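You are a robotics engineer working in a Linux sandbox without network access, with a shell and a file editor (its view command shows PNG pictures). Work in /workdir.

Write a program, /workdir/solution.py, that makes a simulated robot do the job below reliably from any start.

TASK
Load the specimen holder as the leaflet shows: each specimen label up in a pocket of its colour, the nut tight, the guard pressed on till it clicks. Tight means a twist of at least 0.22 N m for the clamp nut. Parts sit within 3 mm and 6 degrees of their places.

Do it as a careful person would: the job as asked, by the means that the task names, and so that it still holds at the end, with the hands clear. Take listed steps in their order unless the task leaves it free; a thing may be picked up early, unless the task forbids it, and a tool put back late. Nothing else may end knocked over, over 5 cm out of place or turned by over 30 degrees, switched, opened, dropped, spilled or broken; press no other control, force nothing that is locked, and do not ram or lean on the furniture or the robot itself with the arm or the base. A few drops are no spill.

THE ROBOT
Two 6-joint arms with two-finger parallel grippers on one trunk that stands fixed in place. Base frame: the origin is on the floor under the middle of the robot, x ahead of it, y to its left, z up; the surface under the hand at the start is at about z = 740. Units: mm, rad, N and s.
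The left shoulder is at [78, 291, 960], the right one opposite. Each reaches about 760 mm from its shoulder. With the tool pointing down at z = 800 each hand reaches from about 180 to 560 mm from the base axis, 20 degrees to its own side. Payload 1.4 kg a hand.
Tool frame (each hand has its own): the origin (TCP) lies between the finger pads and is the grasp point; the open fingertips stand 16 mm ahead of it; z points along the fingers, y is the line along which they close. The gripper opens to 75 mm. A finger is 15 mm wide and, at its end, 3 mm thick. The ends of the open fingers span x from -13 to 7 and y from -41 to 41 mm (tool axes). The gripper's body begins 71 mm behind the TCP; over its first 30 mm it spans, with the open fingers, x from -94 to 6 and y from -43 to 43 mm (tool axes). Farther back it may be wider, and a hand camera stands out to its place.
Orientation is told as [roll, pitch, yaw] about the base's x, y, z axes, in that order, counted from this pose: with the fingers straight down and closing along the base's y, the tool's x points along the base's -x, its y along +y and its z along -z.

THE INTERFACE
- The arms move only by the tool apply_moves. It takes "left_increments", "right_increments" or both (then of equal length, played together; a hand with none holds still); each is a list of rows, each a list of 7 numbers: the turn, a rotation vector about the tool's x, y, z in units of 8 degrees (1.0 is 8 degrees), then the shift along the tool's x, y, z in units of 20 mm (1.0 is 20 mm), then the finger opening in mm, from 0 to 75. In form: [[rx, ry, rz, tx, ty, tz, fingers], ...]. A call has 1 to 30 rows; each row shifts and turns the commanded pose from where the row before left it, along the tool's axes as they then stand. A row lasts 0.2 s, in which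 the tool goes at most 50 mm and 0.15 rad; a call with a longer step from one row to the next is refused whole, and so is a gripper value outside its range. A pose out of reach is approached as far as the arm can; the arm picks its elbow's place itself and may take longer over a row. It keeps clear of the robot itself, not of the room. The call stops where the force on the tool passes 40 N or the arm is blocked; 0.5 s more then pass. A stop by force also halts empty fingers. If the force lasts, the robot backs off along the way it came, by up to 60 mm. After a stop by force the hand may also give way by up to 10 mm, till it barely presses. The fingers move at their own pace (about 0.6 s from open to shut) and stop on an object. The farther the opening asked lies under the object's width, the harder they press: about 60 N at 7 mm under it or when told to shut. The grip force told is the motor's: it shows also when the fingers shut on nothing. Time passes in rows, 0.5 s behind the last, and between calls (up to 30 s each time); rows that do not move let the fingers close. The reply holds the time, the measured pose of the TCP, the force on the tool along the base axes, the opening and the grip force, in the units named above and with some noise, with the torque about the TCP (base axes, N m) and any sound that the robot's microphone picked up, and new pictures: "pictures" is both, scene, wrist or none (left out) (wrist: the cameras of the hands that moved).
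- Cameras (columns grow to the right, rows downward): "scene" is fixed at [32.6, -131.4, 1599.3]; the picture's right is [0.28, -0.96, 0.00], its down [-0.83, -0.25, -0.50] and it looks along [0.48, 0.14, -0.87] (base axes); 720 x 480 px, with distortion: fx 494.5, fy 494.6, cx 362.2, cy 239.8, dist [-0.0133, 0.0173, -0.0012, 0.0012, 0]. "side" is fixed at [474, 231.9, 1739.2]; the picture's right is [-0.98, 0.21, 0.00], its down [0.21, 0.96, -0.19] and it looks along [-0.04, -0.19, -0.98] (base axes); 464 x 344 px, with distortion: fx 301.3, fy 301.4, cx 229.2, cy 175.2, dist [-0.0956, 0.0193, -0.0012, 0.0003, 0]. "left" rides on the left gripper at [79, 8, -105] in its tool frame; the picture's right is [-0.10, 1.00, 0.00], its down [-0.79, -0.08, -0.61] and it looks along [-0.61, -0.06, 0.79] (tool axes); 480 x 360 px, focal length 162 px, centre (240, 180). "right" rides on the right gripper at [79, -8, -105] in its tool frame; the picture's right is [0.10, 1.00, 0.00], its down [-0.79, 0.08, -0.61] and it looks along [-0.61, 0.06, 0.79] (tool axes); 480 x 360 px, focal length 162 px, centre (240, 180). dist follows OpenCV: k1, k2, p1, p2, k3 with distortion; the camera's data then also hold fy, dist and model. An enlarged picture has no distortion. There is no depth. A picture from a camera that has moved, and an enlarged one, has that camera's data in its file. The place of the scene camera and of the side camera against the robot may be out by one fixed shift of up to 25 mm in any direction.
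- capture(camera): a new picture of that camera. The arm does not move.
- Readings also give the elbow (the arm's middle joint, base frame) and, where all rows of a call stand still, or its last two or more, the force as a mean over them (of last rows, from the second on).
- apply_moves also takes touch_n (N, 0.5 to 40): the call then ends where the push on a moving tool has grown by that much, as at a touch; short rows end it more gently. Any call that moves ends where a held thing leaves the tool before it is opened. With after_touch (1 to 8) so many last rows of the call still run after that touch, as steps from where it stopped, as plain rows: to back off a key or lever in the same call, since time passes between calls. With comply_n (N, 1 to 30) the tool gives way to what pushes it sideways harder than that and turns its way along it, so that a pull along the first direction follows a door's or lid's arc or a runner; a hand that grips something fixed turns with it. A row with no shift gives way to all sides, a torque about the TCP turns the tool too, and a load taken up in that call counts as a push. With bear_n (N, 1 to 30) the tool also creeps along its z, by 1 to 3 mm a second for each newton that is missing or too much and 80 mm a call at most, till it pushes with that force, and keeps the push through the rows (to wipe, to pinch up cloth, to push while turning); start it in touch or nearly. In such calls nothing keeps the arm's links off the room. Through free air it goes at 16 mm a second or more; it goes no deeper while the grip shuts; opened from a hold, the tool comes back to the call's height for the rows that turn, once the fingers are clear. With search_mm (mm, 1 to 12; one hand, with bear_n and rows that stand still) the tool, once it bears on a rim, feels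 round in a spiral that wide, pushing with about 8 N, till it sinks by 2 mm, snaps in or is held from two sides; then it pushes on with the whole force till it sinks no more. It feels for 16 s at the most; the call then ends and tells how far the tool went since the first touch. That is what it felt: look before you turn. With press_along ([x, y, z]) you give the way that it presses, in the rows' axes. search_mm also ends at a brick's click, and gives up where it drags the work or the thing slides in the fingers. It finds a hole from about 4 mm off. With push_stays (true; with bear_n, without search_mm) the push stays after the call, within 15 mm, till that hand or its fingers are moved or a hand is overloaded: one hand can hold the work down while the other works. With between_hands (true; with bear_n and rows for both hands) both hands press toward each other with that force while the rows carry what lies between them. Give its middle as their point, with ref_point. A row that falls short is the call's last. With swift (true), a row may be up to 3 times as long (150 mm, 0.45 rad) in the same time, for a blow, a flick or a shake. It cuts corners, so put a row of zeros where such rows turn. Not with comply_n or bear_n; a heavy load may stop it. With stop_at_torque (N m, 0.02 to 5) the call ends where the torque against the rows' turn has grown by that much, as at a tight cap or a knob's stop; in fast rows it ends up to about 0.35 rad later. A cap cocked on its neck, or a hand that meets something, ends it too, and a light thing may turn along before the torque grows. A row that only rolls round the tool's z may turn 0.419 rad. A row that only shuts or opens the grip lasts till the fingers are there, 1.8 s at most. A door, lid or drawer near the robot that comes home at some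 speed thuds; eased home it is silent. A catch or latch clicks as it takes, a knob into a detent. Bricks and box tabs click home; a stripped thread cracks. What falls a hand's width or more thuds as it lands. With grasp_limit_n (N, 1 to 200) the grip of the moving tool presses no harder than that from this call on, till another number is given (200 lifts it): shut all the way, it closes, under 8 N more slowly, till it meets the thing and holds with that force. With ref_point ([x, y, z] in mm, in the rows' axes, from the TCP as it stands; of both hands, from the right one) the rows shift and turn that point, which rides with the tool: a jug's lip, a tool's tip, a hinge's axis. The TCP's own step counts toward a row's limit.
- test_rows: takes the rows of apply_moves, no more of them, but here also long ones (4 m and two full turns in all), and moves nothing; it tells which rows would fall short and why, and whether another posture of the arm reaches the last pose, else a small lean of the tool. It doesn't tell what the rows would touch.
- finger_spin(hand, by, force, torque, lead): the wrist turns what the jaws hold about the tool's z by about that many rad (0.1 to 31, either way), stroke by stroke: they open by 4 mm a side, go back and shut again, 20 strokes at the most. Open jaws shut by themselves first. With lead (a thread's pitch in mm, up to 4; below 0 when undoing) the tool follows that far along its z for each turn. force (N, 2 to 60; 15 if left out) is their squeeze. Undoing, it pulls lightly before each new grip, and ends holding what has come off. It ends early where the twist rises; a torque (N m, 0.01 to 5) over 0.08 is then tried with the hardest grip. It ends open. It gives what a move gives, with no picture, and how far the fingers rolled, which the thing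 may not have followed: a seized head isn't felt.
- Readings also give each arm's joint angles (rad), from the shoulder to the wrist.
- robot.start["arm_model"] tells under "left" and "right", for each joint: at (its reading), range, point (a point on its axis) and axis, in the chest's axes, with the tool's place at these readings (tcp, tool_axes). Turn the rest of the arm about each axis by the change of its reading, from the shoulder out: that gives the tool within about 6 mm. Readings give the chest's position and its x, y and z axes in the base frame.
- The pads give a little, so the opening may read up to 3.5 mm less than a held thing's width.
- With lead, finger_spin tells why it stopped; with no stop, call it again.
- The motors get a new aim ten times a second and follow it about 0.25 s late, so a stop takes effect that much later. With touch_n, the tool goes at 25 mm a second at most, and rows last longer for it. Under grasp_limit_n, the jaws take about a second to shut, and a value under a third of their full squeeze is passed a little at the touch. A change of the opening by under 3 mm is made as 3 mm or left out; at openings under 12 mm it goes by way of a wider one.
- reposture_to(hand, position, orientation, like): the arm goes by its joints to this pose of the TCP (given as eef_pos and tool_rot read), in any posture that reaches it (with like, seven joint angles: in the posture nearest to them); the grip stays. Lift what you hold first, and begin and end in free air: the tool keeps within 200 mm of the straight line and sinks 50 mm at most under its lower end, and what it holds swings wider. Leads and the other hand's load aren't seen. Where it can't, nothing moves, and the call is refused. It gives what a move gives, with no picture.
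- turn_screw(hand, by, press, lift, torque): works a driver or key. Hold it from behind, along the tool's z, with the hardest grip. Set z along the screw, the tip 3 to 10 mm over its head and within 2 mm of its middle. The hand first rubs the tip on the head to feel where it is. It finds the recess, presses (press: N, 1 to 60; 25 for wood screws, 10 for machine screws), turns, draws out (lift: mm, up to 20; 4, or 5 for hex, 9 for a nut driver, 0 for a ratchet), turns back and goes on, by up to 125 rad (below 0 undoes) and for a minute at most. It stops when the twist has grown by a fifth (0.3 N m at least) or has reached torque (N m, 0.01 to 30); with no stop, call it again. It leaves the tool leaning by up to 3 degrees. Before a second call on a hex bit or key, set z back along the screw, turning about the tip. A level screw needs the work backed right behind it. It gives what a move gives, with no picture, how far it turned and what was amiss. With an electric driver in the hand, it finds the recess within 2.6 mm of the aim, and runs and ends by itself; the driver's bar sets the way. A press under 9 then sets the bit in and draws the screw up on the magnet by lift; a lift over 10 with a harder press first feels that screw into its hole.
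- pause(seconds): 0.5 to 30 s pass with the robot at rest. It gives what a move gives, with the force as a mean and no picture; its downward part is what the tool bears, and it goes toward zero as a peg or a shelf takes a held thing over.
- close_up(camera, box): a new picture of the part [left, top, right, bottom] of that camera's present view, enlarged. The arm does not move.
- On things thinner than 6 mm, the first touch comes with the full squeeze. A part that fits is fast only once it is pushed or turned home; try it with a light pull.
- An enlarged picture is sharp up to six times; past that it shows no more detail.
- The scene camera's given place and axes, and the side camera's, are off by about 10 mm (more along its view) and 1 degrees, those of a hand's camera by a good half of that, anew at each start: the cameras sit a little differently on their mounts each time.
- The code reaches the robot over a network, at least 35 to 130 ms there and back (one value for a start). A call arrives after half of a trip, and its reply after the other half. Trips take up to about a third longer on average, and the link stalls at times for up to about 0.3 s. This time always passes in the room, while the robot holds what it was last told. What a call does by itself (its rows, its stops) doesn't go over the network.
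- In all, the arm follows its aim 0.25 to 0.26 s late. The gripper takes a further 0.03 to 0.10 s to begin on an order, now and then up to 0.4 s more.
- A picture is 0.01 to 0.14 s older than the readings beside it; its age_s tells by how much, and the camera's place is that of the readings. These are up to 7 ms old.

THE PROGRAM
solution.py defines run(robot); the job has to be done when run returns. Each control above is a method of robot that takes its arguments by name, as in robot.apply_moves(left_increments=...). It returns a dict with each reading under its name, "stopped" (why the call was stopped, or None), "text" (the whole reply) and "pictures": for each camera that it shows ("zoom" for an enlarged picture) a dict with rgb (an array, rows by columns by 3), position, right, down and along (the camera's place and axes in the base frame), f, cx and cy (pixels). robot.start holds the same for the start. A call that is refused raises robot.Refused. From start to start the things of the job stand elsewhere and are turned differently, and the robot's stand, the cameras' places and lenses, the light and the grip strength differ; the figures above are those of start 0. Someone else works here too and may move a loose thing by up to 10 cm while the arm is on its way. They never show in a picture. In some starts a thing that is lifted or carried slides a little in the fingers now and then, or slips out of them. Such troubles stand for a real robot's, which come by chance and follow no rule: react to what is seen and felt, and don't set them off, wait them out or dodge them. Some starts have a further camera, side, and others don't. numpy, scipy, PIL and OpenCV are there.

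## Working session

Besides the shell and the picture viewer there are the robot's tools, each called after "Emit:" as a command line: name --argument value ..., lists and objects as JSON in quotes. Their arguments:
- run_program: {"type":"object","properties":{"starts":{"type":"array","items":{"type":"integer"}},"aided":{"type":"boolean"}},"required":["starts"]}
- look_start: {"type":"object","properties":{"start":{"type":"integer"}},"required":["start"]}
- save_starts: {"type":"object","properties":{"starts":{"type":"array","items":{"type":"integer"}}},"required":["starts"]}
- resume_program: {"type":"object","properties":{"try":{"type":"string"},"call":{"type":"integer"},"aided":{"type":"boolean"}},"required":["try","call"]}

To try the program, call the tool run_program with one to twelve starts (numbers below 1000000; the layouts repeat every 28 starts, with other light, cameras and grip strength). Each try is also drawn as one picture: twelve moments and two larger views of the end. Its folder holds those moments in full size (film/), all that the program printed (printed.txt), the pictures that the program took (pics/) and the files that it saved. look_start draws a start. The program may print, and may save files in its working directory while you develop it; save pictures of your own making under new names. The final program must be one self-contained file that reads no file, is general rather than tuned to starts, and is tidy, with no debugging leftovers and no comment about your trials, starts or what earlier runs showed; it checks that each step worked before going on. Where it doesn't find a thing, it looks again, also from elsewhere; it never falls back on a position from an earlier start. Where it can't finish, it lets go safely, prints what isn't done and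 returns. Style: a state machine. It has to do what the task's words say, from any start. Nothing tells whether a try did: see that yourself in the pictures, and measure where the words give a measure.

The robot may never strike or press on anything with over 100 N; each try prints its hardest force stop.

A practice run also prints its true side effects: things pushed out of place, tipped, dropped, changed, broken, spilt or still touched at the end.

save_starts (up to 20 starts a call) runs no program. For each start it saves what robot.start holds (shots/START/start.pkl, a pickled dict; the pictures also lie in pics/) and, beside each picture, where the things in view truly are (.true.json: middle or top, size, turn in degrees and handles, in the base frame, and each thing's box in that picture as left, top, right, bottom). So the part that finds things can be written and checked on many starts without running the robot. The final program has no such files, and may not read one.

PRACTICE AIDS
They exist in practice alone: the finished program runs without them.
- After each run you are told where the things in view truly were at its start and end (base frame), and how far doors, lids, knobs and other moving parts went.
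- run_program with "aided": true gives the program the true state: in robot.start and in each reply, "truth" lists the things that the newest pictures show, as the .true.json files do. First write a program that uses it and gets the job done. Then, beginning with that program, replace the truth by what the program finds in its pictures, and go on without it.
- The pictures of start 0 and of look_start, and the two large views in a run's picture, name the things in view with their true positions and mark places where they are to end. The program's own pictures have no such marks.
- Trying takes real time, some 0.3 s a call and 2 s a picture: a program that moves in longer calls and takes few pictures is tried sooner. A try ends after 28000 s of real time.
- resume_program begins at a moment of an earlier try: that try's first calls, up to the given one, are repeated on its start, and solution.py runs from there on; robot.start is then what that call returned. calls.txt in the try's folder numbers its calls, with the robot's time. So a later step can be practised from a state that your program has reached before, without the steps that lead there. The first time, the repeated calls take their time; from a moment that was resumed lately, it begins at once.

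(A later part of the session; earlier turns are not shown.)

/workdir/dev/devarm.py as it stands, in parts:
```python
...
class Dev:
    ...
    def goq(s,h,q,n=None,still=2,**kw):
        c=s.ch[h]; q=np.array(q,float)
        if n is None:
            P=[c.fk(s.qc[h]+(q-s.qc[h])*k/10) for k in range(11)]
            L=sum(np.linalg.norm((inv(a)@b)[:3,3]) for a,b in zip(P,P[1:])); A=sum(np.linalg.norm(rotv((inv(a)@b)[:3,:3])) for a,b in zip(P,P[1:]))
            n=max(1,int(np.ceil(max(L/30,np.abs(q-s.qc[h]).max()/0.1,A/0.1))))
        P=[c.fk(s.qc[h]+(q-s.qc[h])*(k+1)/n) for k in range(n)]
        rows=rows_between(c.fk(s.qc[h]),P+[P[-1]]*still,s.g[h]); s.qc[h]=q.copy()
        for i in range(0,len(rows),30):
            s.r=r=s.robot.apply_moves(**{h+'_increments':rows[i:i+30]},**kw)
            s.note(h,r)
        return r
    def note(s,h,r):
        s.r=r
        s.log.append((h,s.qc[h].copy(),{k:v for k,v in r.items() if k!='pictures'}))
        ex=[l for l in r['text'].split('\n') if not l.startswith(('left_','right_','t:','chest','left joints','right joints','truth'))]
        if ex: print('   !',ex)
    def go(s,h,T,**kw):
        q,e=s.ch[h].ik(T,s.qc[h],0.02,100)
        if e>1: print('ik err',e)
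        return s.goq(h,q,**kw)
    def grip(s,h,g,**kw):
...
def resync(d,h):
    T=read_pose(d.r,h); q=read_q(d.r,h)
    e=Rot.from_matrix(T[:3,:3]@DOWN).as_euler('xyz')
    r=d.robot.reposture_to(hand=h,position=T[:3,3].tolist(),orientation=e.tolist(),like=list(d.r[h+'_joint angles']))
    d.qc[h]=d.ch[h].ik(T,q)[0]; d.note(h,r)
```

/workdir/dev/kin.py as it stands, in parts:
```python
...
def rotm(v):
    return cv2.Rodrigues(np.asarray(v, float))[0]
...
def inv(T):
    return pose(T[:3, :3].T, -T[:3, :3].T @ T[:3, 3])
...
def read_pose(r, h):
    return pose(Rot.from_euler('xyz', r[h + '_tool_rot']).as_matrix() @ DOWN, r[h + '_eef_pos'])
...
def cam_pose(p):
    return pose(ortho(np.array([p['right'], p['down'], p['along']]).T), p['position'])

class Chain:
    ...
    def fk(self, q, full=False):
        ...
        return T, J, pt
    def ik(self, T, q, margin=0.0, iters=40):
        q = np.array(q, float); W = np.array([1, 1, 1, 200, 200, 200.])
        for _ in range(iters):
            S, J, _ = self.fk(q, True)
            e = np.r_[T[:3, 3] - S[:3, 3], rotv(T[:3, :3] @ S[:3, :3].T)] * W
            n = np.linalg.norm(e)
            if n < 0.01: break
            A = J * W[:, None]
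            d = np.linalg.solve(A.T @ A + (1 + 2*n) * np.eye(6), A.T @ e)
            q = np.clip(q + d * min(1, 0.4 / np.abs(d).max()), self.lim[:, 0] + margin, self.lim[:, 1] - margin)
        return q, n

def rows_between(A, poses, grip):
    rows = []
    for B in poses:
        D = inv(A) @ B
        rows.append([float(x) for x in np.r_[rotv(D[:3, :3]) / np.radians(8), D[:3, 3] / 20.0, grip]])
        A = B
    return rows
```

View /tmp/m1.png

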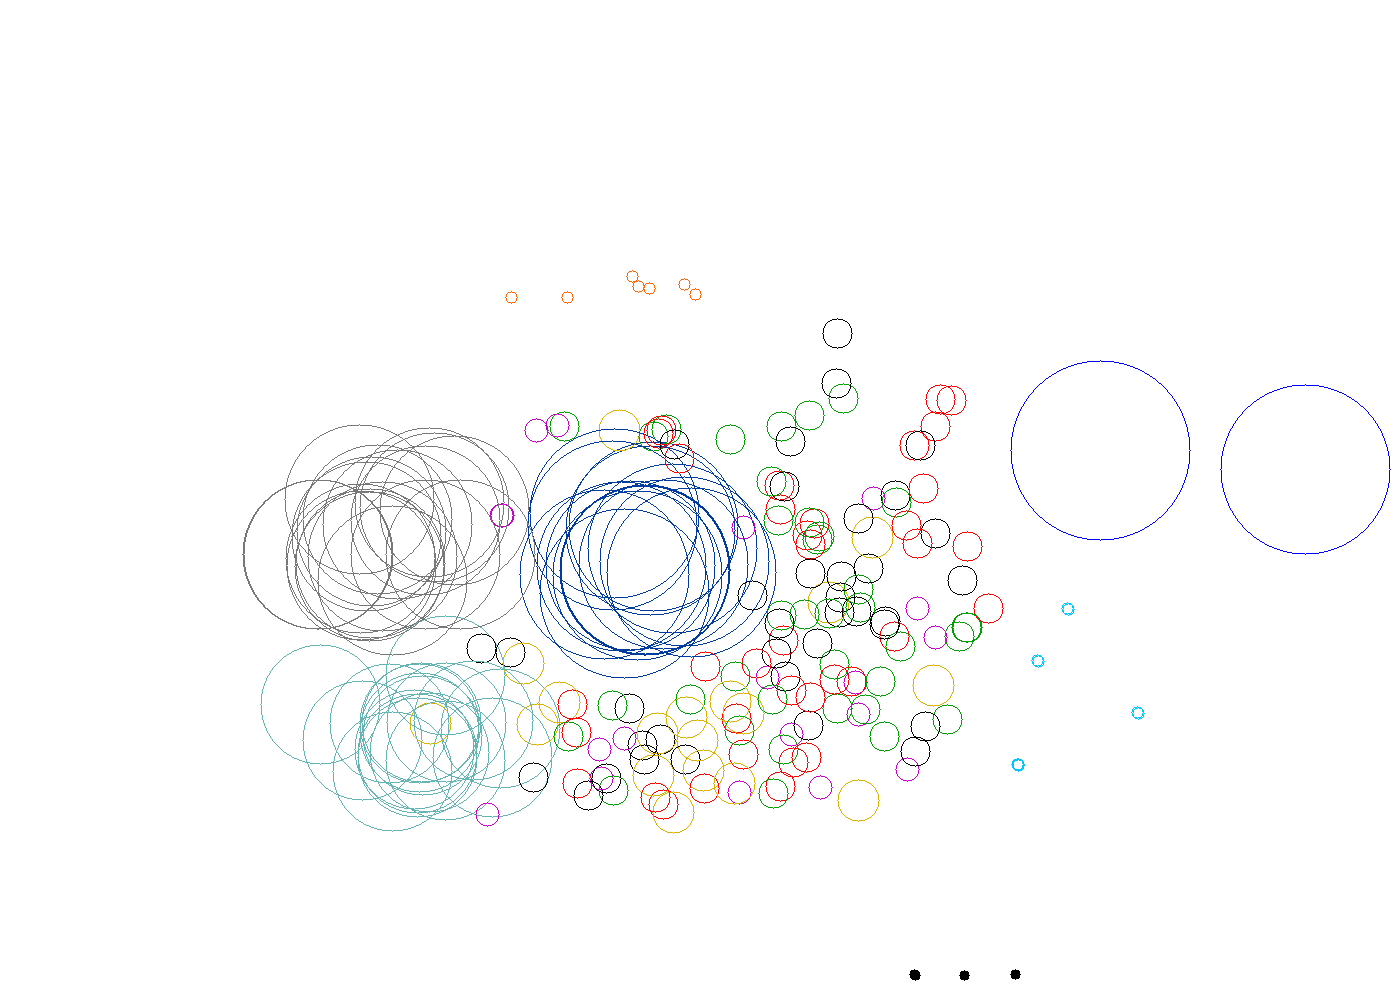

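```bash
cd /workdir; python3 - <<'EOF'
s=open('dev/kin.py').read()
a=s.index("    def ik(self"); b=s.index("def rows_between")
s=s[:a]+'''    def solve(self, T):
        """closed-form joint angles, or None"""
        if not hasattr(self,'w'):
            a5,a6=self.ax[4],self.ax[5]
            t=np.linalg.lstsq(np.c_[a5,-a6],self.pt[5]-self.pt[4],rcond=None)[0]
            W=self.pt[4]+t[0]*a5
            self.w=self.T0[:3,:3].T@(W-self.T0[:3,3])
            r=np.cross(self.ax[1],[0,0,1.]); self.az0=np.arctan2(r[1],r[0])
            flat=lambda p: complex((p-self.pt[0])@r,p[2])
            self.links=[flat(self.pt[1]),flat(self.pt[2])-flat(self.pt[1]),flat(self.pt[3])-flat(self.pt[2]),flat(W)-flat(self.pt[3])]
            self.a50=complex(a5@r,a5[2])
        R=T[:3,:3]; W=T[:3,3]+R@self.w; d=W-self.pt[0]
        az=np.arctan2(d[1],d[0]); r=np.array([np.cos(az),np.sin(az),0]); n=np.array([-r[1],r[0],0])
        a5=np.cross(R[:,2],n); a5/=np.linalg.norm(a5)
        th=np.angle(complex(a5@r,a5[2])/self.a50)
        s,u,f,w=self.links
        D=complex(d@r,W[2])-w*np.exp(1j*th)-s
        c=(abs(D)**2+abs(u)**2-abs(f)**2)/(2*abs(D)*abs(u))
        if abs(c)>=1: return None
        U=np.exp(1j*(np.angle(D)+np.arccos(c)))*abs(u); F=D-U
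        t2,t3=np.angle(U/u),np.angle(F/f)
        dq=np.array([wrap(az-self.az0)*self.ax[0][2],-t2,t2-t3,t3-th,0,0])
        A=rotm(self.ax[0]*dq[0])@rotm(self.ax[1]*-th)
        B=A.T@R@self.T0[:3,:3].T
        dq[4]=turn(self.ax[4],self.ax[5],B@self.ax[5])
        B=rotm(self.ax[4]*dq[4]).T@B
        dq[5]=turn(self.ax[5],self.ax[4],B@self.ax[4])
        q=self.q0+dq; q[5]=wrap(q[5])
        return q
    def ok(self,q,m=0.03):
        return q is not None and (q>self.lim[:,0]+m).all() and (q<self.lim[:,1]-m).all() and q[2]>0.42

def wrap(a): return (a+np.pi)%(2*np.pi)-np.pi
def turn(ax,a,b):
    return np.arctan2(ax@np.cross(a,b),a@b-(a@ax)*(b@ax))

'''+s[b:]
open('dev/kin.py','w').write(s)
s=open('dev/devarm.py').read()
s=s.replace("""        q,e=s.ch[h].ik(T,s.qc[h],0.02,100)
        if e>1: print('ik err',e)
""","""        q=s.ch[h].solve(T)
        if not s.ch[h].ok(q): print('unreachable',q); return None
""").replace("d.ch[h].ik(T,q)[0]","d.ch[h].solve(T)")
s=s.replace("            s.note(h,r)\n","            s.note(h,r)\n            if r['stopped']: s.qc[h]=c.solve(read_pose(r,h)); break\n")
open('dev/devarm.py','w').write(s)
EOF
cat > /tmp/a.py <<'EOF'
import sys; sys.path.insert(0,'dev')
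from kin import *
np.set_printoptions(precision=4, suppress=True, linewidth=220)
rng=np.random.default_rng(0)
for s in (0,5):
  st=pickle.load(open(f'shots/{s}/start.pkl','rb'))
  for h in ('left','right'):
    c=Chain(st,h); E=[]
    for i in range(500):
        q=np.array([0,0.7,1.4,0.3,1.57,0])+rng.uniform(-1,1,6)*[1.2,.6,.9,1,1,2]
        T=c.fk(q); q2=c.solve(T)
        if q2 is None: print('none',q); continue
        D=inv(T)@c.fk(q2); E.append(np.r_[np.abs(q2-q),np.linalg.norm(D[:3,3])])
    print(np.percentile(E,90,axis=0),c.w,c.links)
    print(inv(read_pose(st,h))@cam_pose(st['pictures'][h]))
EOF
python3 /tmp/a.py
```

```text
[0.0001 0.0002 0.0003 0.0002 0.0001 0.0001 0.0506] [ -43.9603    0.0194 -166.2654] [(20.03696500451894+960j), (43.11530737523384+260.5j), (252.20487385622192-1.7999999999999545j), (1.178305890053025-74.04356367480182j)]
[[  -0.0994   -0.7864   -0.6097   79.743 ]
 [   0.995    -0.0786   -0.0609    8.037 ]
 [  -0.0001   -0.6127    0.7903 -104.8526]
 [   0.        0.        0.        1.    ]]
none [-0.8054  1.054   0.8125  0.2215  0.8287  1.1041]
none [ 0.4111  0.1588  0.8234  0.5495  1.415  -0.7916]
none [ 0.3112  1.1611  1.3452 -0.2535  1.6378  0.3847]
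none [-0.6957  1.1699  0.8552 -0.2013  1.2971  1.8922]
none [ 1.108   1.1738  0.5679  0.2238  0.9518 -0.7868]
none [-0.8878  0.9029  0.9072 -0.371   2.3089 -1.2924]
none [ 0.3101  0.4211  1.2219  0.2966  0.9196 -0.4534]
none [-0.1262  0.4985  0.8984  0.6988  0.5967 -1.5938]
none [ 0.3478  0.2263  0.6713 -0.4069  1.7106 -0.724 ]
none [-0.2397  0.539   0.9305  0.7145  0.9279  0.8175]
none [-1.0088  1.0746  0.9316  0.5844  2.4722 -1.5166]
none [-0.6599  0.5284  0.9745 -0.4602  1.1807  1.9796]
none [-0.2211  0.7076  0.6491  1.0532  1.9161 -0.6651]
none [-0.7742  0.7349  0.8146  0.0312  1.6689 -0.0407]
none [0.1311 1.2982 0.8877 0.1907 0.6774 1.2386]
none [ 0.6299  0.9339  0.6591 -0.1279  1.9367 -0.9793]
none [ 0.674   0.7774  0.7417 -0.0404  0.7486  0.1651]
none [ 1.0128  0.6017  1.3083 -0.6816  1.4847  0.0364]
none [ 0.1324  1.2445  0.6481 -0.0788  1.4219  1.3082]
none [ 0.3676  1.0656  0.6843 -0.0378  0.6059  1.694 ]
none [ 0.5258  0.5322  1.4088 -0.6805  2.137   1.6725]
none [ 0.2179  0.2284  0.6591 -0.0735  0.7478 -0.4863]
none [0.6042 1.0614 0.7084 0.0995 1.279  0.5503]
none [-0.3734  0.6261  1.2226 -0.6427  1.06    1.78  ]
none [ 0.9817  0.256   0.5895  0.7234  0.9224 -0.8093]
none [ 1.1975  1.1597  0.7793  0.0433  1.3845 -1.7633]
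none [ 0.8835  1.0618  0.8585 -0.6796  2.5471  1.9635]
none [-1.1835  1.0541  0.9536  0.1123  1.9647 -1.9084]
none [ 0.0352  0.2455  0.7251  0.441   2.0313 -0.5537]
none [-0.6856  0.662   1.2374  0.2882  2.4376  0.5492]
none [-0.9705  0.2476  0.5564  0.5112  2.1149 -0.0407]
none [-0.217   1.1683  0.553   1.2351  1.8534  1.3029]
none [ 0.6469  1.162   0.6874 -0.0599  1.7658 -0.8279]
none [ 0.2217  1.1813  1.7118 -0.5767  0.8162  1.894 ]
none [-0.9749  1.0187  0.7335 -0.0674  1.1826 -0.5796]
none [-0.4986  0.515   1.2698 -0.2443  2.312  -0.3993]
none [-0.412   0.1746  0.9025  0.5075  0.6664  1.8853]
none [ 1.1897  0.2694  0.5906  0.1396  1.1016 -1.3388]
none [ 0.5107  0.893   1.1317  0.3814  1.1611 -0.8651]
none [-0.3406  1.2667  0.7381  1.0143  1.6749  0.1467]
none [ 0.8825  1.2121  1.467  -0.2879  1.6207  1.9964]
none [-0.6568  0.3879  1.1692 -0.4445  0.9596  1.2705]
none [-0.5692  0.1705  0.8056 -0.2058  0.8784 -0.6741]
none [-0.6013  1.2584  1.685  -0.4932  2.1061 -1.8808]
none [0.282  1.1449 0.5931 0.4179 0.6939 1.2949]
none [ 0.6575  0.2791  1.0905 -0.1547  1.5543  0.126 ]
none [-0.5358  0.9524  0.8492 -0.5993  2.1854 -1.3579]
none [ 1.0891  0.9159  1.1339 -0.1995  1.4325 -1.2368]
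none [-0.4417  0.3298  0.5355  0.2544  2.0582  1.2522]
none [-0.1965  0.3059  0.9128 -0.3714  2.0164 -1.8192]
none [-0.1632  0.1518  0.7606  0.1072  1.0489 -1.2506]
none [-0.1097  0.53    0.8503 -0.1411  0.8541  0.3864]
none [-0.4835  0.4518  1.2214  0.0053  1.9455 -0.3074]
none [-1.0799  0.1003  1.2625  0.1197  1.7621 -0.6369]
none [-0.3396  0.8022  1.4736 -0.6374  0.6323 -0.2427]
none [ 0.7584  0.7683  0.7817 -0.2978  2.5107 -0.7827]
none [-0.4141  0.9046  0.7208  0.2938  1.9567  0.8657]
none [-0.9112  0.9921  0.6956  0.8948  1.8915 -1.0449]
none [0.1669 1.2036 0.59   0.7243 1.9249 0.4974]
none [0.3102 0.4798 0.5402 0.0705 2.2907 0.0869]
none [0.0183 0.2043 0.7286 0.8059 1.0515 1.2   ]
none [-0.2129  1.2633  0.9527  0.1124  1.9006  0.8232]
none [-0.5703  0.1741  0.8633  0.5699  1.2014  1.4206]
none [-0.5319  0.5242  0.5531 -0.1565  1.7476  0.0773]
none [-0.3949  1.2795  0.7523 -0.6125  0.9746  0.9819]
none [ 1.0614  0.1416  0.6372  0.811   1.4396 -1.4074]
none [ 0.762   0.2411  1.3246 -0.2416  2.2769 -0.225 ]
none [ 1.0631  0.9086  0.7445  0.2626  2.239  -1.4403]
none [ 0.6788  1.2986  0.9814 -0.3342  1.8659 -1.5748]
none [ 0.7     0.3158  1.5289 -0.6446  0.9562  0.7833]
none [ 0.2618  0.2696  0.8422  0.7687  2.5677 -0.9458]
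none [ 0.4055  0.8063  1.1081 -0.3399  1.6767 -0.7053]
none [ 0.0305  1.126   0.6528  1.115   0.8469 -0.1837]
none [ 1.1258  1.2347  1.0034 -0.5871  1.0049 -1.795 ]
none [-0.6673  0.9664  0.5615 -0.6548  1.2537  0.1842]
none [ 0.7688  1.247   0.5907 -0.3169  1.7769  0.0493]
none [-0.3629  1.0335  0.6456  0.8728  0.9477  1.6169]
none [ 1.0649  0.8222  1.315   0.1553  2.3905 -1.0583]
none [-0.6688  0.9528  1.1403  0.449   1.0235  1.7115]
none [ 0.7802  1.084   0.5759 -0.6582  0.7122 -0.6232]
none [-0.1526  0.5433  0.6528  0.903   1.7302  0.1817]
none [-0.2253  1.1984  0.6944  0.1952  1.8577 -1.4411]
none [-0.4185  1.0989  0.7887  0.3321  1.2456 -1.8291]
none [ 0.9421  0.5331  1.4475 -0.0364  0.9268  0.0562]
none [-0.1583  1.2141  1.4666 -0.4237  0.7515 -0.076 ]
none [ 0.9108  0.8909  0.7618 -0.3171  1.2171  1.3318]
none [-0.51    1.2905  0.527  -0.0365  2.1252 -0.7084]
none [-1.013   0.8819  1.2549 -0.149   0.8113  1.7843]
none [ 0.3169  0.447   1.1692  0.2779  1.7942 -1.7142]
none [-0.7405  0.797   0.7413 -0.1945  2.0311 -0.7629]
none [ 0.1326  0.4093  1.3379 -0.6508  1.4608 -0.3952]
none [-1.0846  0.2158  1.6554 -0.5902  1.3513 -0.7574]
none [-0.8648  0.9751  0.7202  0.4855  2.5654  1.7612]
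none [-1.0057  0.8128  1.357  -0.5971  1.9788  0.0229]
none [ 0.3032  0.2631  0.8476  0.7265  2.4229 -0.5761]
none [1.1615 0.3629 0.8385 0.7568 1.0848 1.8172]
none [0.2787 0.2562 0.7619 0.7802 1.9609 1.1001]
none [0.8378 0.2072 0.7769 0.3335 1.7008 1.1437]
none [ 0.9594  0.4937  1.4393 -0.5908  2.1703  0.3725]
none [-0.4228  0.2416  0.7827 -0.1178  1.2239 -0.3433]
none [ 0.8679  1.1363  1.4034 -0.13    1.33   -0.2799]
none [ 0.8773  0.3737  0.9301  0.4534  2.0381 -0.9049]
none [ 0.8752  0.7979  0.8524 -0.1927  1.7587 -0.8167]
none [-0.773   0.461   0.6606  0.6346  2.0016 -0.9801]
none [ 0.3724  0.7023  0.5342 -0.0813  0.967   0.7562]
none [ 0.8811  1.1119  0.7611 -0.0267  0.8292  1.4252]
none [0.1376 0.1738 1.1568 0.1666 1.1728 0.2495]
none [-0.7523  1.241   0.7533 -0.0479  1.8614  0.9217]
none [ 0.9928  0.9673  1.7564 -0.6931  0.9505  0.6992]
none [ 0.0803  0.3881  1.0976 -0.0109  1.5137  1.9422]
none [-0.4395  1.2259  0.8806  0.5453  1.7668 -0.8831]
none [ 0.559   0.2775  0.7229 -0.0038  0.795  -1.8731]
none [ 0.0855  1.0707  0.9638 -0.2606  2.5183  0.7878]
none [ 0.7042  0.4843  0.9935  0.3266  0.9901 -0.0186]
none [-0.0734  0.534   1.5046 -0.4692  1.5672 -1.5721]
none [-0.0927  0.4718  0.6513 -0.3519  1.7522 -1.6896]
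none [1.0619 0.113  1.1604 0.1166 0.9598 0.8377]
none [ 1.0849  0.4941  0.6436 -0.1048  0.8301  1.3926]
none [-0.5126  0.8214  0.9605 -0.6243  1.6131  1.0354]
none [ 0.8231  0.46    0.6317 -0.1737  1.5346  1.5862]
none [-1.0831  0.3435  0.833   0.2711  1.5371  0.4633]
none [ 1.1816  0.1023  1.4013 -0.3441  2.417  -0.9903]
none [0.7969 0.5734 0.6254 0.1803 1.9038 0.5003]
none [ 0.8918  0.3723  1.4309 -0.5782  1.8274  0.6911]
none [-0.1492  0.7304  0.7035  0.6982  1.9075 -0.8007]
none [-1.0665  0.3608  0.6012  0.9026  2.4658 -1.0826]
none [-0.5438  0.1476  1.0214 -0.4763  1.7445 -1.9303]
none [-0.7646  0.5214  0.8608  0.5286  2.2131 -0.9951]
none [-0.2324  0.7623  1.0526 -0.2646  1.7481 -1.8252]
none [ 0.0204  1.1052  0.5529  0.9702  2.492  -1.6157]
none [ 1.1565  0.2677  1.3096 -0.4452  1.4573 -1.8011]
none [-0.8954  0.8897  0.8214 -0.1417  1.937  -0.0512]
none [-0.5509  0.7171  0.7696 -0.0618  2.197   1.5339]
none [ 1.0781  0.5459  0.9813 -0.628   1.8138 -0.6738]
none [-1.0948  0.7443  0.8083 -0.3821  0.6676  1.6382]
none [-0.1638  1.2493  1.4434 -0.5731  1.4991  1.8673]
none [-0.1998  1.2825  1.2001 -0.3767  1.0791 -1.0412]
none [-0.6565  0.5863  0.6401  0.8094  2.2688  1.0338]
none [0.3086 0.34   0.767  0.4346 2.5022 1.5101]
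none [ 0.0112  0.9563  0.9041 -0.2398  1.7084  1.486 ]
none [-0.2313  0.849   1.6351 -0.3648  1.2623 -1.6685]
none [ 0.6167  0.788   1.1847 -0.6383  1.6778  0.1676]
none [-0.0992  1.0934  0.5244  1.1448  2.5174 -1.4023]
none [-0.5243  0.6974  1.3807 -0.3821  1.0284 -1.9358]
none [0.9203 0.1558 0.6682 0.6962 2.3002 0.7875]
none [-0.1029  0.9072  1.2221  0.4473  0.7422 -0.3174]
none [ 0.6308  1.1067  1.1136 -0.5903  0.9075 -0.868 ]
none [-0.0124  0.4158  1.1667 -0.6657  1.3983  0.7857]
none [-0.04    1.2482  0.7724  0.0827  0.8255 -1.2098]
none [-0.9338  0.762   0.5695 -0.4141  1.1786 -1.8039]
none [-0.5371  0.8768  1.1215  0.0538  1.9207  1.7574]
none [ 0.487   1.1195  0.6637  0.3691  1.4546 -0.639 ]
none [-0.3103  0.5985  0.8097  1.0274  1.1476 -0.4011]
none [0.2035 0.9235 1.383  0.1853 1.3033 0.0165]
none [-0.3939  0.6135  1.206   0.2062  2.1072  0.0949]
none [ 0.8869  0.909   1.4288 -0.0347  0.7247 -0.7485]
none [ 0.2924  0.6931  0.7368  0.4417  1.1547 -0.9256]
none [-0.4588  0.9244  1.6952 -0.531   0.9858  0.3951]
none [-0.9199  1.1692  1.0213  0.2474  0.8483 -0.2121]
none [ 0.7675  0.7787  0.6335 -0.0601  1.6572 -0.2142]
none [1.1926 0.666  0.6729 0.484  2.2823 0.7678]
none [ 0.7074  0.166   0.6799 -0.6272  2.289  -0.4179]
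none [ 1.0869  0.3895  0.9822 -0.6968  1.9554  0.2883]
none [ 0.2941  1.2378  1.6193 -0.2307  1.3876  0.9833]
none [-0.8271  1.1026  0.9186  0.6068  0.6852 -0.8472]
none [ 0.0199  1.0758  0.5358 -0.4144  2.1275 -1.5434]
none [-0.824   1.0408  0.8927  0.4286  1.237  -1.6785]
none [ 0.3562  0.7907  0.7726 -0.5028  1.4472 -0.9264]
none [0.4456 0.9456 0.8533 0.1403 1.4732 0.5701]
none [0.9194 1.1559 0.7025 0.7684 1.5928 0.9129]
none [-0.95    0.39    1.075  -0.1126  1.8967  0.4509]
none [ 1.1998  0.2481  1.3284 -0.4273  1.3979  0.8835]
none [-0.8023  1.2098  0.7338  0.8162  2.2608  0.0173]
none [ 0.7785  1.176   1.0998  0.7005  1.7349 -1.032 ]
none [-0.7287  1.2567  0.625   0.1437  2.1716  1.3327]
none [ 0.1302  1.1732  1.449  -0.1024  2.397   0.1508]
none [-0.5065  0.8296  0.7012  0.0714  0.9145  0.0425]
none [-0.3129  0.483   0.5471 -0.2877  1.1146  0.0229]
none [ 0.5482  1.233   1.4344  0.0046  1.2334 -1.9842]
none [ 0.4032  0.6828  0.5953  0.3873  2.5509 -1.4846]
none [ 0.0229  0.8592  0.8032 -0.6597  1.0317 -0.6861]
none [-0.9884  0.5162  1.0085 -0.6655  0.8166 -0.1642]
none [-0.1188  0.3691  0.9005 -0.6522  1.583  -1.4825]
none [ 0.5361  0.1542  0.7927  0.1577  0.8922 -0.1001]
none [ 0.1153  0.1489  0.8726  0.0592  0.858  -1.6382]
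none [ 0.1629  0.8809  0.6493  0.7516  0.7317 -1.6595]
none [0.3862 1.1423 0.6862 0.8434 2.1616 0.736 ]
none [-0.8662  0.4938  1.5078 -0.395   1.6952 -0.7621]
none [ 0.9972  0.2279  0.6495  0.2342  1.0545 -0.6515]
none [ 0.2019  0.2173  1.5633 -0.1179  0.6375 -1.8846]
none [-0.2941  1.1027  0.5479  1.2575  1.1975 -1.0882]
none [ 0.0445  0.1916  0.7465  0.756   1.7641 -0.402 ]
none [-0.0785  0.8277  1.0462  0.3036  0.6299  0.2329]
none [ 0.9714  0.1764  0.7765  0.6799  1.5586 -1.4485]
none [ 0.3939  0.7428  1.5688 -0.3796  1.5214 -0.2718]
none [ 0.1568  0.7355  0.505   0.3262  1.5418 -0.9797]
none [0.1708 0.5047 0.6376 0.184  2.1523 1.3602]
none [-0.9074  0.181   1.1982  0.0743  2.2767  0.3497]
none [0.6949 0.2934 0.5938 1.2051 0.6125 0.7743]
none [-0.1922  1.0591  0.7736  0.2005  1.8575 -0.9962]
none [-0.2006  0.2603  0.9492  0.437   1.3181 -0.2409]
none [0.7229 0.9354 0.7866 0.3549 1.5223 0.3222]
none [-0.8743  0.9839  0.6404 -0.3864  1.2845 -0.044 ]
none [-0.4654  1.2752  1.2746 -0.5899  2.0813 -0.772 ]
none [-0.2431  1.2089  0.6016  0.2545  2.3308  0.1763]
none [-1.1146  0.6273  1.3764 -0.068   2.5429  0.6404]
none [ 0.9491  1.1458  0.7472 -0.0175  1.1077 -0.557 ]
none [ 0.6354  0.3217  0.6063  0.3937  2.1416 -1.5926]
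none [ 0.804   0.293   0.6162  0.4357  2.0594 -1.994 ]
none [-0.3957  0.9072  1.1444 -0.4736  0.6205  1.5197]
none [ 0.1914  0.8095  0.7526 -0.0779  2.0246 -0.4571]
none [-0.0378  0.3591  0.6199  0.3342  2.1719 -1.8505]
none [ 0.288   0.7969  1.2402  0.5036  1.0019 -1.0792]
none [ 0.7538  0.6649  1.2129 -0.5252  1.1963 -1.0384]
none [ 0.8876  0.1306  0.739  -0.0366  2.1926 -0.7454]
[0.     0.5949 0.7072 3.7316 2.9136 3.1418 0.0225] [ -43.9936    0.0213 -166.3622] [(19.982185236498328+960j), (60.65310336448371+256.9000000000001j), (251.58054290636596-18.200000000000045j), (0.5226477043568138-73.94872523792242j)]
[[   0.0959   -0.7869   -0.6096   79.2871]
 [   0.9954    0.0762    0.0582   -6.8501]
 [   0.0007   -0.6124    0.7906 -104.2977]
 [   0.        0.        0.        1.    ]]
[0.     0.     0.0001 0.0001 0.     0.0001 0.0271] [ -44.0229    0.0219 -166.2581] [(19.967100135347337+960.1j), (86.47085621275792+249.39999999999998j), (252.10854317935747-9.299999999999955j), (1.3369411061422056-73.99092932905705j)]
[[  -0.0977   -0.786    -0.6104   78.7995]
 [   0.9952   -0.0774   -0.0596    7.1606]
 [  -0.0004   -0.6134    0.7898 -104.8766]
 [   0.        0.        0.        1.    ]]
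none [ 0.1257  0.7641  1.0057 -0.1231  1.8457  1.0744]
none [-0.4495  0.618   0.9186  0.3074  1.3386 -1.48  ]
none [ 0.3293  1.1263  1.6153 -0.2634  0.6547 -1.6282]
none [-0.0319  0.9799  1.2094 -0.1584  2.3045 -0.1149]
none [-0.8134  1.0807  1.1722 -0.6123  1.4508 -1.8987]
none [ 1.1118  0.5612  1.3373 -0.6844  1.1012  1.408 ]
none [-0.477   0.4123  0.9006  0.7366  1.6725  0.299 ]
none [-0.2107  1.0906  0.6401 -0.0992  2.3459  1.5921]
none [ 1.1522  1.2387  1.2725 -0.4194  1.3292 -0.4267]
none [ 0.923   0.9144  0.8073  0.4939  1.51   -1.175 ]
none [ 0.2019  0.3798  0.5068  0.6815  0.6713 -0.7348]
none [-0.9206  0.4316  1.0283 -0.3652  2.5404 -0.0746]
none [ 0.1311  0.3066  1.1674 -0.0418  0.693   1.0234]
none [-0.9927  0.8769  1.3298  0.2141  1.9565 -0.5391]
none [ 0.838   0.7651  1.0354 -0.1834  0.6527 -1.5864]
none [0.7889 1.1296 0.6086 0.9983 1.0794 1.6411]
none [-0.5744  0.3015  1.341  -0.5447  0.6791  0.0774]
none [ 0.3072  0.1726  0.7937  0.5944  2.5531 -0.3377]
none [-0.0995  0.2404  0.6955 -0.1926  1.7973 -1.978 ]
none [ 0.5402  0.7964  1.4125 -0.2501  1.9155 -1.819 ]
none [ 0.3297  0.9909  0.5575 -0.3769  1.5985 -1.7849]
none [0.1412 0.3166 0.5006 0.2857 1.3045 0.0908]
none [-0.8364  0.6882  0.5077  0.2461  2.1556 -0.6339]
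none [ 0.7721  1.1585  0.8615 -0.4096  2.0294 -0.3886]
none [-1.1499  0.3081  1.4814 -0.0697  1.9257 -1.7353]
none [-1.1562  0.8643  0.6256  0.2129  2.001  -1.959 ]
none [-0.0175  0.7383  0.5123 -0.4541  2.4038  1.2822]
none [-0.0926  1.0692  1.2208 -0.6719  0.7565 -1.1782]
none [-0.4692  0.6134  0.8507  0.3971  1.8124 -0.0523]
none [-1.0787  0.1594  1.211  -0.3589  2.4901  0.6957]
none [ 0.1607  1.2535  0.9253  0.17    1.6866 -0.7229]
none [-0.432   0.5583  1.1984 -0.2048  1.8808  0.6372]
none [ 0.0106  1.1969  0.9757 -0.0623  0.7398  0.8748]
none [-1.077   0.3548  1.043   0.0889  1.9525  1.1359]
none [-0.5653  0.9187  1.0341  0.3692  2.0878  0.2499]
none [ 0.8096  1.2956  0.8606 -0.5383  1.7851  1.2688]
none [-0.0056  1.1666  0.9742  0.5146  1.9879 -0.5004]
none [-0.9173  1.0897  0.5421  0.79    1.9203 -0.3771]
none [ 0.7463  0.9566  0.8245 -0.3229  2.0509  0.9769]
none [ 0.1458  0.879   1.0355 -0.1433  2.2376 -0.201 ]
none [-0.686   0.2579  1.3834  0.2309  1.7376 -0.5444]
none [-0.2272  0.5297  0.9132 -0.1249  0.6004 -1.1561]
none [0.2184 0.9126 0.5145 1.1408 0.9059 0.6448]
none [-0.4985  1.1055  1.0273 -0.5418  1.621  -0.7677]
none [ 0.9078  1.0622  0.6758 -0.127   1.383   1.2559]
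none [ 0.0999  0.6131  1.4734 -0.1142  0.6393 -1.3681]
none [ 0.3251  0.3907  0.558  -0.0968  1.4671  1.6563]
none [-0.2194  0.1305  0.5148 -0.1414  0.9965  0.8373]
none [ 0.5192  0.6011  0.792   0.8515  2.5036 -1.243 ]
none [ 0.3262  0.8148  0.7418  0.4142  2.2188 -1.7203]
none [-0.5472  1.0684  0.5292  0.6835  0.843   1.2599]
none [0.7832 0.4974 0.8103 0.4704 0.62   1.6121]
none [ 0.64    0.7269  1.1708 -0.3085  2.4895  0.4081]
none [ 1.0972  0.128   1.3451 -0.408   1.4719 -1.0985]
none [-0.096   1.231   1.06   -0.0681  1.2055 -0.1205]
none [ 0.6721  0.7663  1.1717  0.0899  0.5906 -0.456 ]
none [ 0.5431  0.7445  1.365  -0.1111  2.259   1.8795]
none [-0.786   1.0646  1.6864 -0.6362  1.7071  0.9958]
none [-0.3813  0.8715  1.2876 -0.356   1.6874 -1.6753]
none [-0.5963  0.1692  0.9742 -0.4044  1.5434 -1.9454]
none [ 0.4249  0.1817  0.709  -0.6452  1.0594  0.6974]
none [-0.6497  1.1077  0.8291  0.2575  0.9712  0.4883]
none [ 0.8659  0.9086  0.9875 -0.4232  2.0302  1.5644]
none [ 0.3015  0.4765  1.5059 -0.573   0.7287 -0.0793]
none [ 1.1997  1.2174  1.0746 -0.0733  1.8787  1.462 ]
none [ 0.7358  0.1734  0.7921  0.6757  1.6    -0.0719]
none [0.3376 0.4087 0.801  0.1186 2.1303 1.1415]
none [-0.6722  1.1565  1.2305 -0.6213  1.5101 -0.8871]
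none [0.9043 1.2608 0.6558 0.5916 2.0634 0.563 ]
none [-0.3822  0.4836  1.0803  0.6801  1.4796  0.2898]
none [ 1.1581  0.3782  0.6217 -0.231   1.9742  1.0192]
none [-0.7449  0.5604  1.2685  0.1264  1.984   1.8878]
none [-0.6806  0.671   1.3727 -0.3427  1.6027 -1.1029]
none [0.19   0.4705 1.0661 0.2628 2.457  1.5332]
none [ 0.409   1.2896  1.1223 -0.6223  1.2824 -0.192 ]
none [-0.0328  1.0968  1.0634  0.3372  2.2841 -1.2698]
none [ 0.642   0.3896  0.6791  0.1735  1.7297 -0.9205]
none [ 0.5733  1.1396  0.8998  0.0547  2.265  -1.9541]
none [-0.0596  0.4153  1.0955 -0.2534  2.2794 -1.9887]
none [-0.2251  0.5956  0.7315 -0.4025  1.1536  1.0517]
none [ 0.0047  0.3879  0.8557 -0.5704  1.4816  1.9445]
none [ 0.5827  1.0138  1.531  -0.5278  2.2097 -1.9431]
none [-0.6196  0.5902  1.0513  0.2983  1.3105 -0.6726]
none [-0.568   0.1864  1.2817 -0.6374  0.74   -1.2835]
none [-0.8115  1.0225  0.8598  0.1537  1.7247  0.9562]
none [ 0.514   0.5561  1.4256 -0.0934  1.9187 -0.3125]
none [ 0.7211  1.2997  1.1634  0.1004  2.1867 -0.7784]
none [-0.4445  0.7476  1.1667 -0.4777  1.1599  1.9912]
none [-0.1383  1.118   0.7302  0.1843  0.7959  0.9001]
none [-0.6063  0.3357  1.0957 -0.4418  2.3187 -0.1399]
none [-0.8307  0.6905  1.2482  0.2118  0.575  -0.7033]
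none [-0.6548  0.9952  1.3285 -0.1923  0.988   1.4025]
none [ 0.3629  0.5504  1.2755  0.1239  1.4165 -1.8086]
none [-0.9324  1.1348  0.5875  0.6677  2.4003  0.4038]
none [ 0.7359  1.0295  1.1888 -0.4294  1.9897  1.0584]
none [-0.6644  0.6233  0.6835  0.0347  1.2932 -1.4711]
none [-0.3419  0.6402  0.6545  0.6818  2.0912  0.0324]
none [ 0.6212  0.5904  1.0494 -0.281   1.1606 -0.9047]
none [-0.1699  0.383   1.1104  0.0829  2.4993 -1.7955]
none [1.0836 0.4141 0.5649 0.3998 2.0141 0.6577]
none [-1.1877  0.9714  1.1568  0.5157  2.4395 -1.4228]
none [ 1.0962  1.1428  0.5694 -0.1322  1.9497 -0.7504]
none [-0.974   0.853   1.3762  0.0964  0.925   1.3513]
none [ 0.2379  0.9301  1.3868 -0.4505  1.1463  0.957 ]
none [-0.3845  1.144   0.6852  0.6073  2.0901  0.1877]
none [ 0.1744  0.2051  0.8467  0.6123  0.8115 -0.8053]
none [ 0.9736  1.1317  0.7564 -0.2517  1.4787  0.238 ]
none [-1.185   0.6928  1.2623  0.1925  2.1602  0.8255]
none [0.4398 0.6124 1.268  0.0027 2.1469 0.0779]
none [ 1.1778  0.5766  0.5871  0.1958  1.0025 -1.1671]
none [0.6296 0.3904 0.8263 0.1965 2.3086 1.546 ]
none [0.5728 0.3848 0.5736 0.4245 1.5016 1.8562]
none [ 0.4463  0.4237  0.6044 -0.6304  2.5469  0.4096]
none [-0.7621  0.711   0.7885  0.6785  0.9025  0.2875]
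none [ 0.2817  0.2614  1.5796 -0.567   1.7332  1.3128]
none [-0.5612  0.9263  0.818  -0.4477  0.5814 -1.8598]
none [-0.1123  0.9661  1.18    0.2289  1.765  -1.915 ]
none [ 1.024   0.2925  0.6573  0.3233  1.9625 -1.6716]
none [-0.6805  0.2957  1.2622  0.0512  0.7057  0.8157]
none [-1.0726  0.5464  0.8944  0.9236  0.6983 -0.5103]
none [ 0.0081  0.7541  1.0296 -0.4159  2.0598 -0.2161]
none [ 0.6611  0.485   1.3721 -0.3278  1.6648 -0.1497]
none [-0.7105  0.2557  0.8875  0.5098  0.703   0.543 ]
none [-0.2241  0.548   1.2117  0.2099  2.0584 -0.2691]
none [ 0.1121  0.6346  0.5596  0.2672  1.9342 -0.2132]
none [-0.8459  0.7078  0.7089  1.0184  0.7584 -1.2257]
none [ 1.0274  1.2589  0.9078  0.4192  1.7994 -0.9953]
none [0.5898 1.1737 0.9608 0.0317 1.0044 1.675 ]
none [ 0.0677  0.9769  1.0462  0.1377  2.3142 -0.275 ]
none [ 0.4689  1.1936  1.2484 -0.5755  2.1774 -1.7036]
none [-0.0897  1.1753  0.8789  0.0336  1.8461  0.511 ]
none [1.1568 0.6313 0.7899 0.5986 1.2723 1.2731]
none [-0.9372  1.2869  0.9612 -0.576   2.2396  0.9956]
none [ 0.7797  1.1582  0.7638  0.5503  1.5718 -1.348 ]
none [ 0.8267  0.9039  1.3528 -0.0229  2.4553  0.4413]
none [-0.5684  0.4932  1.4624 -0.3823  1.5303 -1.7114]
none [-1.0867  0.3806  1.1825 -0.5351  0.816  -1.6151]
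none [-1.0365  1.2033  1.3946 -0.5125  0.6888 -0.0881]
none [-0.2839  0.58    0.6004 -0.0932  2.3735  1.9435]
none [ 0.356   1.0678  1.1554 -0.3745  1.4073 -1.8117]
none [-0.0573  0.6618  0.6907  0.1418  0.7741  0.6582]
none [-0.5929  1.2609  0.7241  0.4819  0.7868 -0.4342]
none [ 0.056   0.3573  1.2694 -0.1438  1.6037 -1.7595]
none [ 0.2613  0.501   0.7467 -0.6036  2.1487 -1.9512]
none [-0.4843  0.4122  0.9907 -0.2742  1.7266 -0.1419]
none [-1.0666  0.7863  1.0077 -0.127   0.9985  0.5757]
none [ 0.8494  0.8615  0.9192 -0.389   1.6298  0.674 ]
none [ 0.7712  0.4107  0.5007  1.1914  1.2225 -1.6214]
none [ 0.4588  1.1942  1.026  -0.5868  1.4975  1.8357]
none [ 0.5609  0.6517  1.3479  0.2881  1.2891 -1.6659]
none [-0.292   0.6546  0.5394  0.1933  0.9317  0.7581]
none [-0.2426  0.7552  1.0275 -0.667   2.4675 -0.1883]
none [-0.1147  0.1543  0.9679  0.3291  1.4572  0.1977]
none [-0.5911  0.7794  1.0837  0.4327  0.6686 -1.172 ]
none [-0.1818  0.8867  1.1063  0.6306  1.2653  1.5919]
none [-0.2376  0.8833  0.5818  0.7266  0.5895  0.2686]
none [-0.3486  0.7317  1.2246  0.4706  1.1621 -1.0376]
none [-0.3536  0.8241  0.7421  0.9456  0.7835  0.1614]
none [-0.24    0.8465  1.2382  0.205   2.3084 -1.2019]
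none [ 1.1532  0.2352  0.536   0.7132  1.1297 -1.3307]
none [-0.9957  1.2316  1.0152  0.3939  2.1374  1.5637]
none [0.8926 1.0314 0.5265 0.3154 0.6948 0.239 ]
none [ 0.2053  0.541   0.715  -0.535   1.1701  1.6913]
none [0.9191 0.1838 0.7476 0.0612 0.6402 0.0715]
none [-1.0913  0.4971  0.5043 -0.4811  1.6417  0.6012]
none [ 0.1834  0.367   1.0219 -0.0901  2.1068  1.5639]
none [-0.5181  0.5456  0.5999  0.5125  2.1474  1.7464]
none [-0.3372  1.0415  1.5142 -0.6108  1.3004  0.0783]
none [ 0.33    0.8871  0.7881  0.0909  1.5195 -1.8788]
none [ 1.1273  0.2346  0.5554 -0.3258  1.5332  0.3719]
none [ 0.3592  0.4578  1.3996  0.1477  1.5868 -0.1014]
none [0.6282 0.3334 1.2637 0.2553 0.8379 1.9788]
none [ 0.0686  0.2149  0.6003  0.7897  1.2543 -1.9025]
none [0.718  0.2097 1.0163 0.2666 0.8108 0.8251]
none [ 0.7849  1.1686  0.6678  0.6043  1.4185 -1.1386]
none [1.0008 1.042  1.2626 0.4767 1.6965 0.7419]
none [-0.564   0.9025  0.9162  0.8884  1.0664 -1.1197]
none [-0.9314  0.9467  0.5966 -0.601   0.7016 -0.9819]
none [ 0.5135  1.0325  0.7454  0.9889  2.232  -0.4675]
none [-0.631   0.6838  0.9533 -0.055   0.9474  1.1994]
none [ 0.1932  1.098   0.9877 -0.4592  2.2805 -0.3999]
none [ 0.7496  0.666   1.5668 -0.4073  2.0931  0.9247]
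none [-0.8854  1.28    0.6111  0.8082  0.9779  1.8415]
none [ 0.4756  1.2101  0.9826 -0.6525  0.9938 -0.3801]
none [-0.8006  0.8393  1.244  -0.6105  2.4954  1.6272]
none [0.0931 0.1004 0.5598 0.4101 2.5087 1.7434]
none [ 0.9563  0.7834  0.7594 -0.2715  1.9003 -0.7121]
none [ 0.0748  0.2271  0.7015  0.4911  0.6343 -0.1555]
none [ 1.0171  0.7538  0.5736 -0.4651  1.219  -0.7337]
none [-0.0431  1.1554  0.9626 -0.2999  2.1786 -0.1762]
none [0.9853 0.7269 1.4417 0.1648 0.6099 1.7341]
none [-0.3179  0.3972  0.5311  0.8562  1.271   1.8274]
none [-0.9751  1.0044  1.2373  0.5161  1.0312 -0.8752]
none [0.7745 0.152  0.684  0.5256 2.4502 0.6631]
none [ 1.1558  0.6007  1.2537 -0.372   0.5929 -0.4525]
none [ 0.9596  0.4539  0.5779 -0.5817  2.1199 -1.2725]
none [ 0.2804  0.5631  1.6677 -0.3864  0.8381  0.2007]
none [ 0.7253  0.3771  0.778  -0.0392  0.6089 -1.8851]
none [-0.9085  0.9946  0.8224 -0.6696  1.6595 -0.9808]
none [-0.8857  1.2112  0.5455 -0.5718  1.8019 -1.383 ]
none [-0.3784  0.9038  0.5026  0.1647  1.57   -1.2848]
none [-0.6323  0.1192  1.1473 -0.2722  1.5245 -1.9745]
none [-0.5537  0.4271  0.734   0.8018  2.565  -0.4099]
none [-0.8111  1.0044  0.5796  0.3531  0.8052 -0.7123]
none [-0.933   1.2607  1.2102 -0.6504  1.2403 -0.1803]
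none [-0.0665  0.5853  1.2634  0.3228  1.5312  0.1326]
none [ 1.1931  0.7371  1.0026  0.6169  1.1929 -1.8639]
none [-0.569   1.2169  0.8174  0.8656  1.0899 -0.9962]
none [-0.0969  0.8421  0.8192 -0.2764  1.8199  0.4078]
none [ 1.0815  0.5432  0.5487 -0.2743  1.0348 -0.6191]
none [ 0.938   0.3942  0.7886 -0.6819  2.4319  0.8055]
none [ 1.163   0.6658  0.7739  0.9709  2.0549 -0.5486]
none [ 0.158   0.8431  1.5555 -0.0786  0.6651  1.5735]
none [-0.2866  0.7068  1.4423 -0.5561  0.8099  0.425 ]
none [-0.0544  0.27    0.5191 -0.1025  0.7415 -0.7055]
none [0.7885 0.4053 0.9628 0.4347 2.078  0.1208]
none [ 0.4882  0.1708  1.0432 -0.6412  2.1267  0.947 ]
none [1.0404 0.1991 1.1299 0.2945 0.7194 1.052 ]
none [ 0.1932  1.1738  0.6132  1.2184  0.6088 -0.4705]
none [-0.0884  0.6131  0.5097  0.0933  1.8809 -0.0747]
none [-0.43    1.2909  0.9749  0.2753  1.488  -0.0095]
none [0.1694 0.3334 0.9646 0.0111 1.5806 0.7388]
none [ 0.618   0.9792  0.5209  0.3074  0.9471 -1.4422]
none [0.9091 0.2911 1.2477 0.3414 2.2993 0.5635]
none [ 0.4927  0.4906  1.0708  0.012   1.5607 -1.2654]
none [ 0.9579  0.6316  0.8748 -0.1275  0.95   -1.5631]
[0.0001 0.6151 0.7944 3.7403 2.9989 3.1417 0.1415] [ -44.017     0.0132 -166.2691] [(20.014104688036422+960.1j), (28.864682445165887+262.4j), (250.70879373434695-27.5j), (-2.152619764899498-73.94348841926012j)]
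[[   0.0969   -0.786    -0.6105   79.6787]
 [   0.9953    0.0776    0.0581   -8.3984]
 [   0.0017   -0.6133    0.7899 -104.1622]
 [   0.        0.        0.        1.    ]]
```

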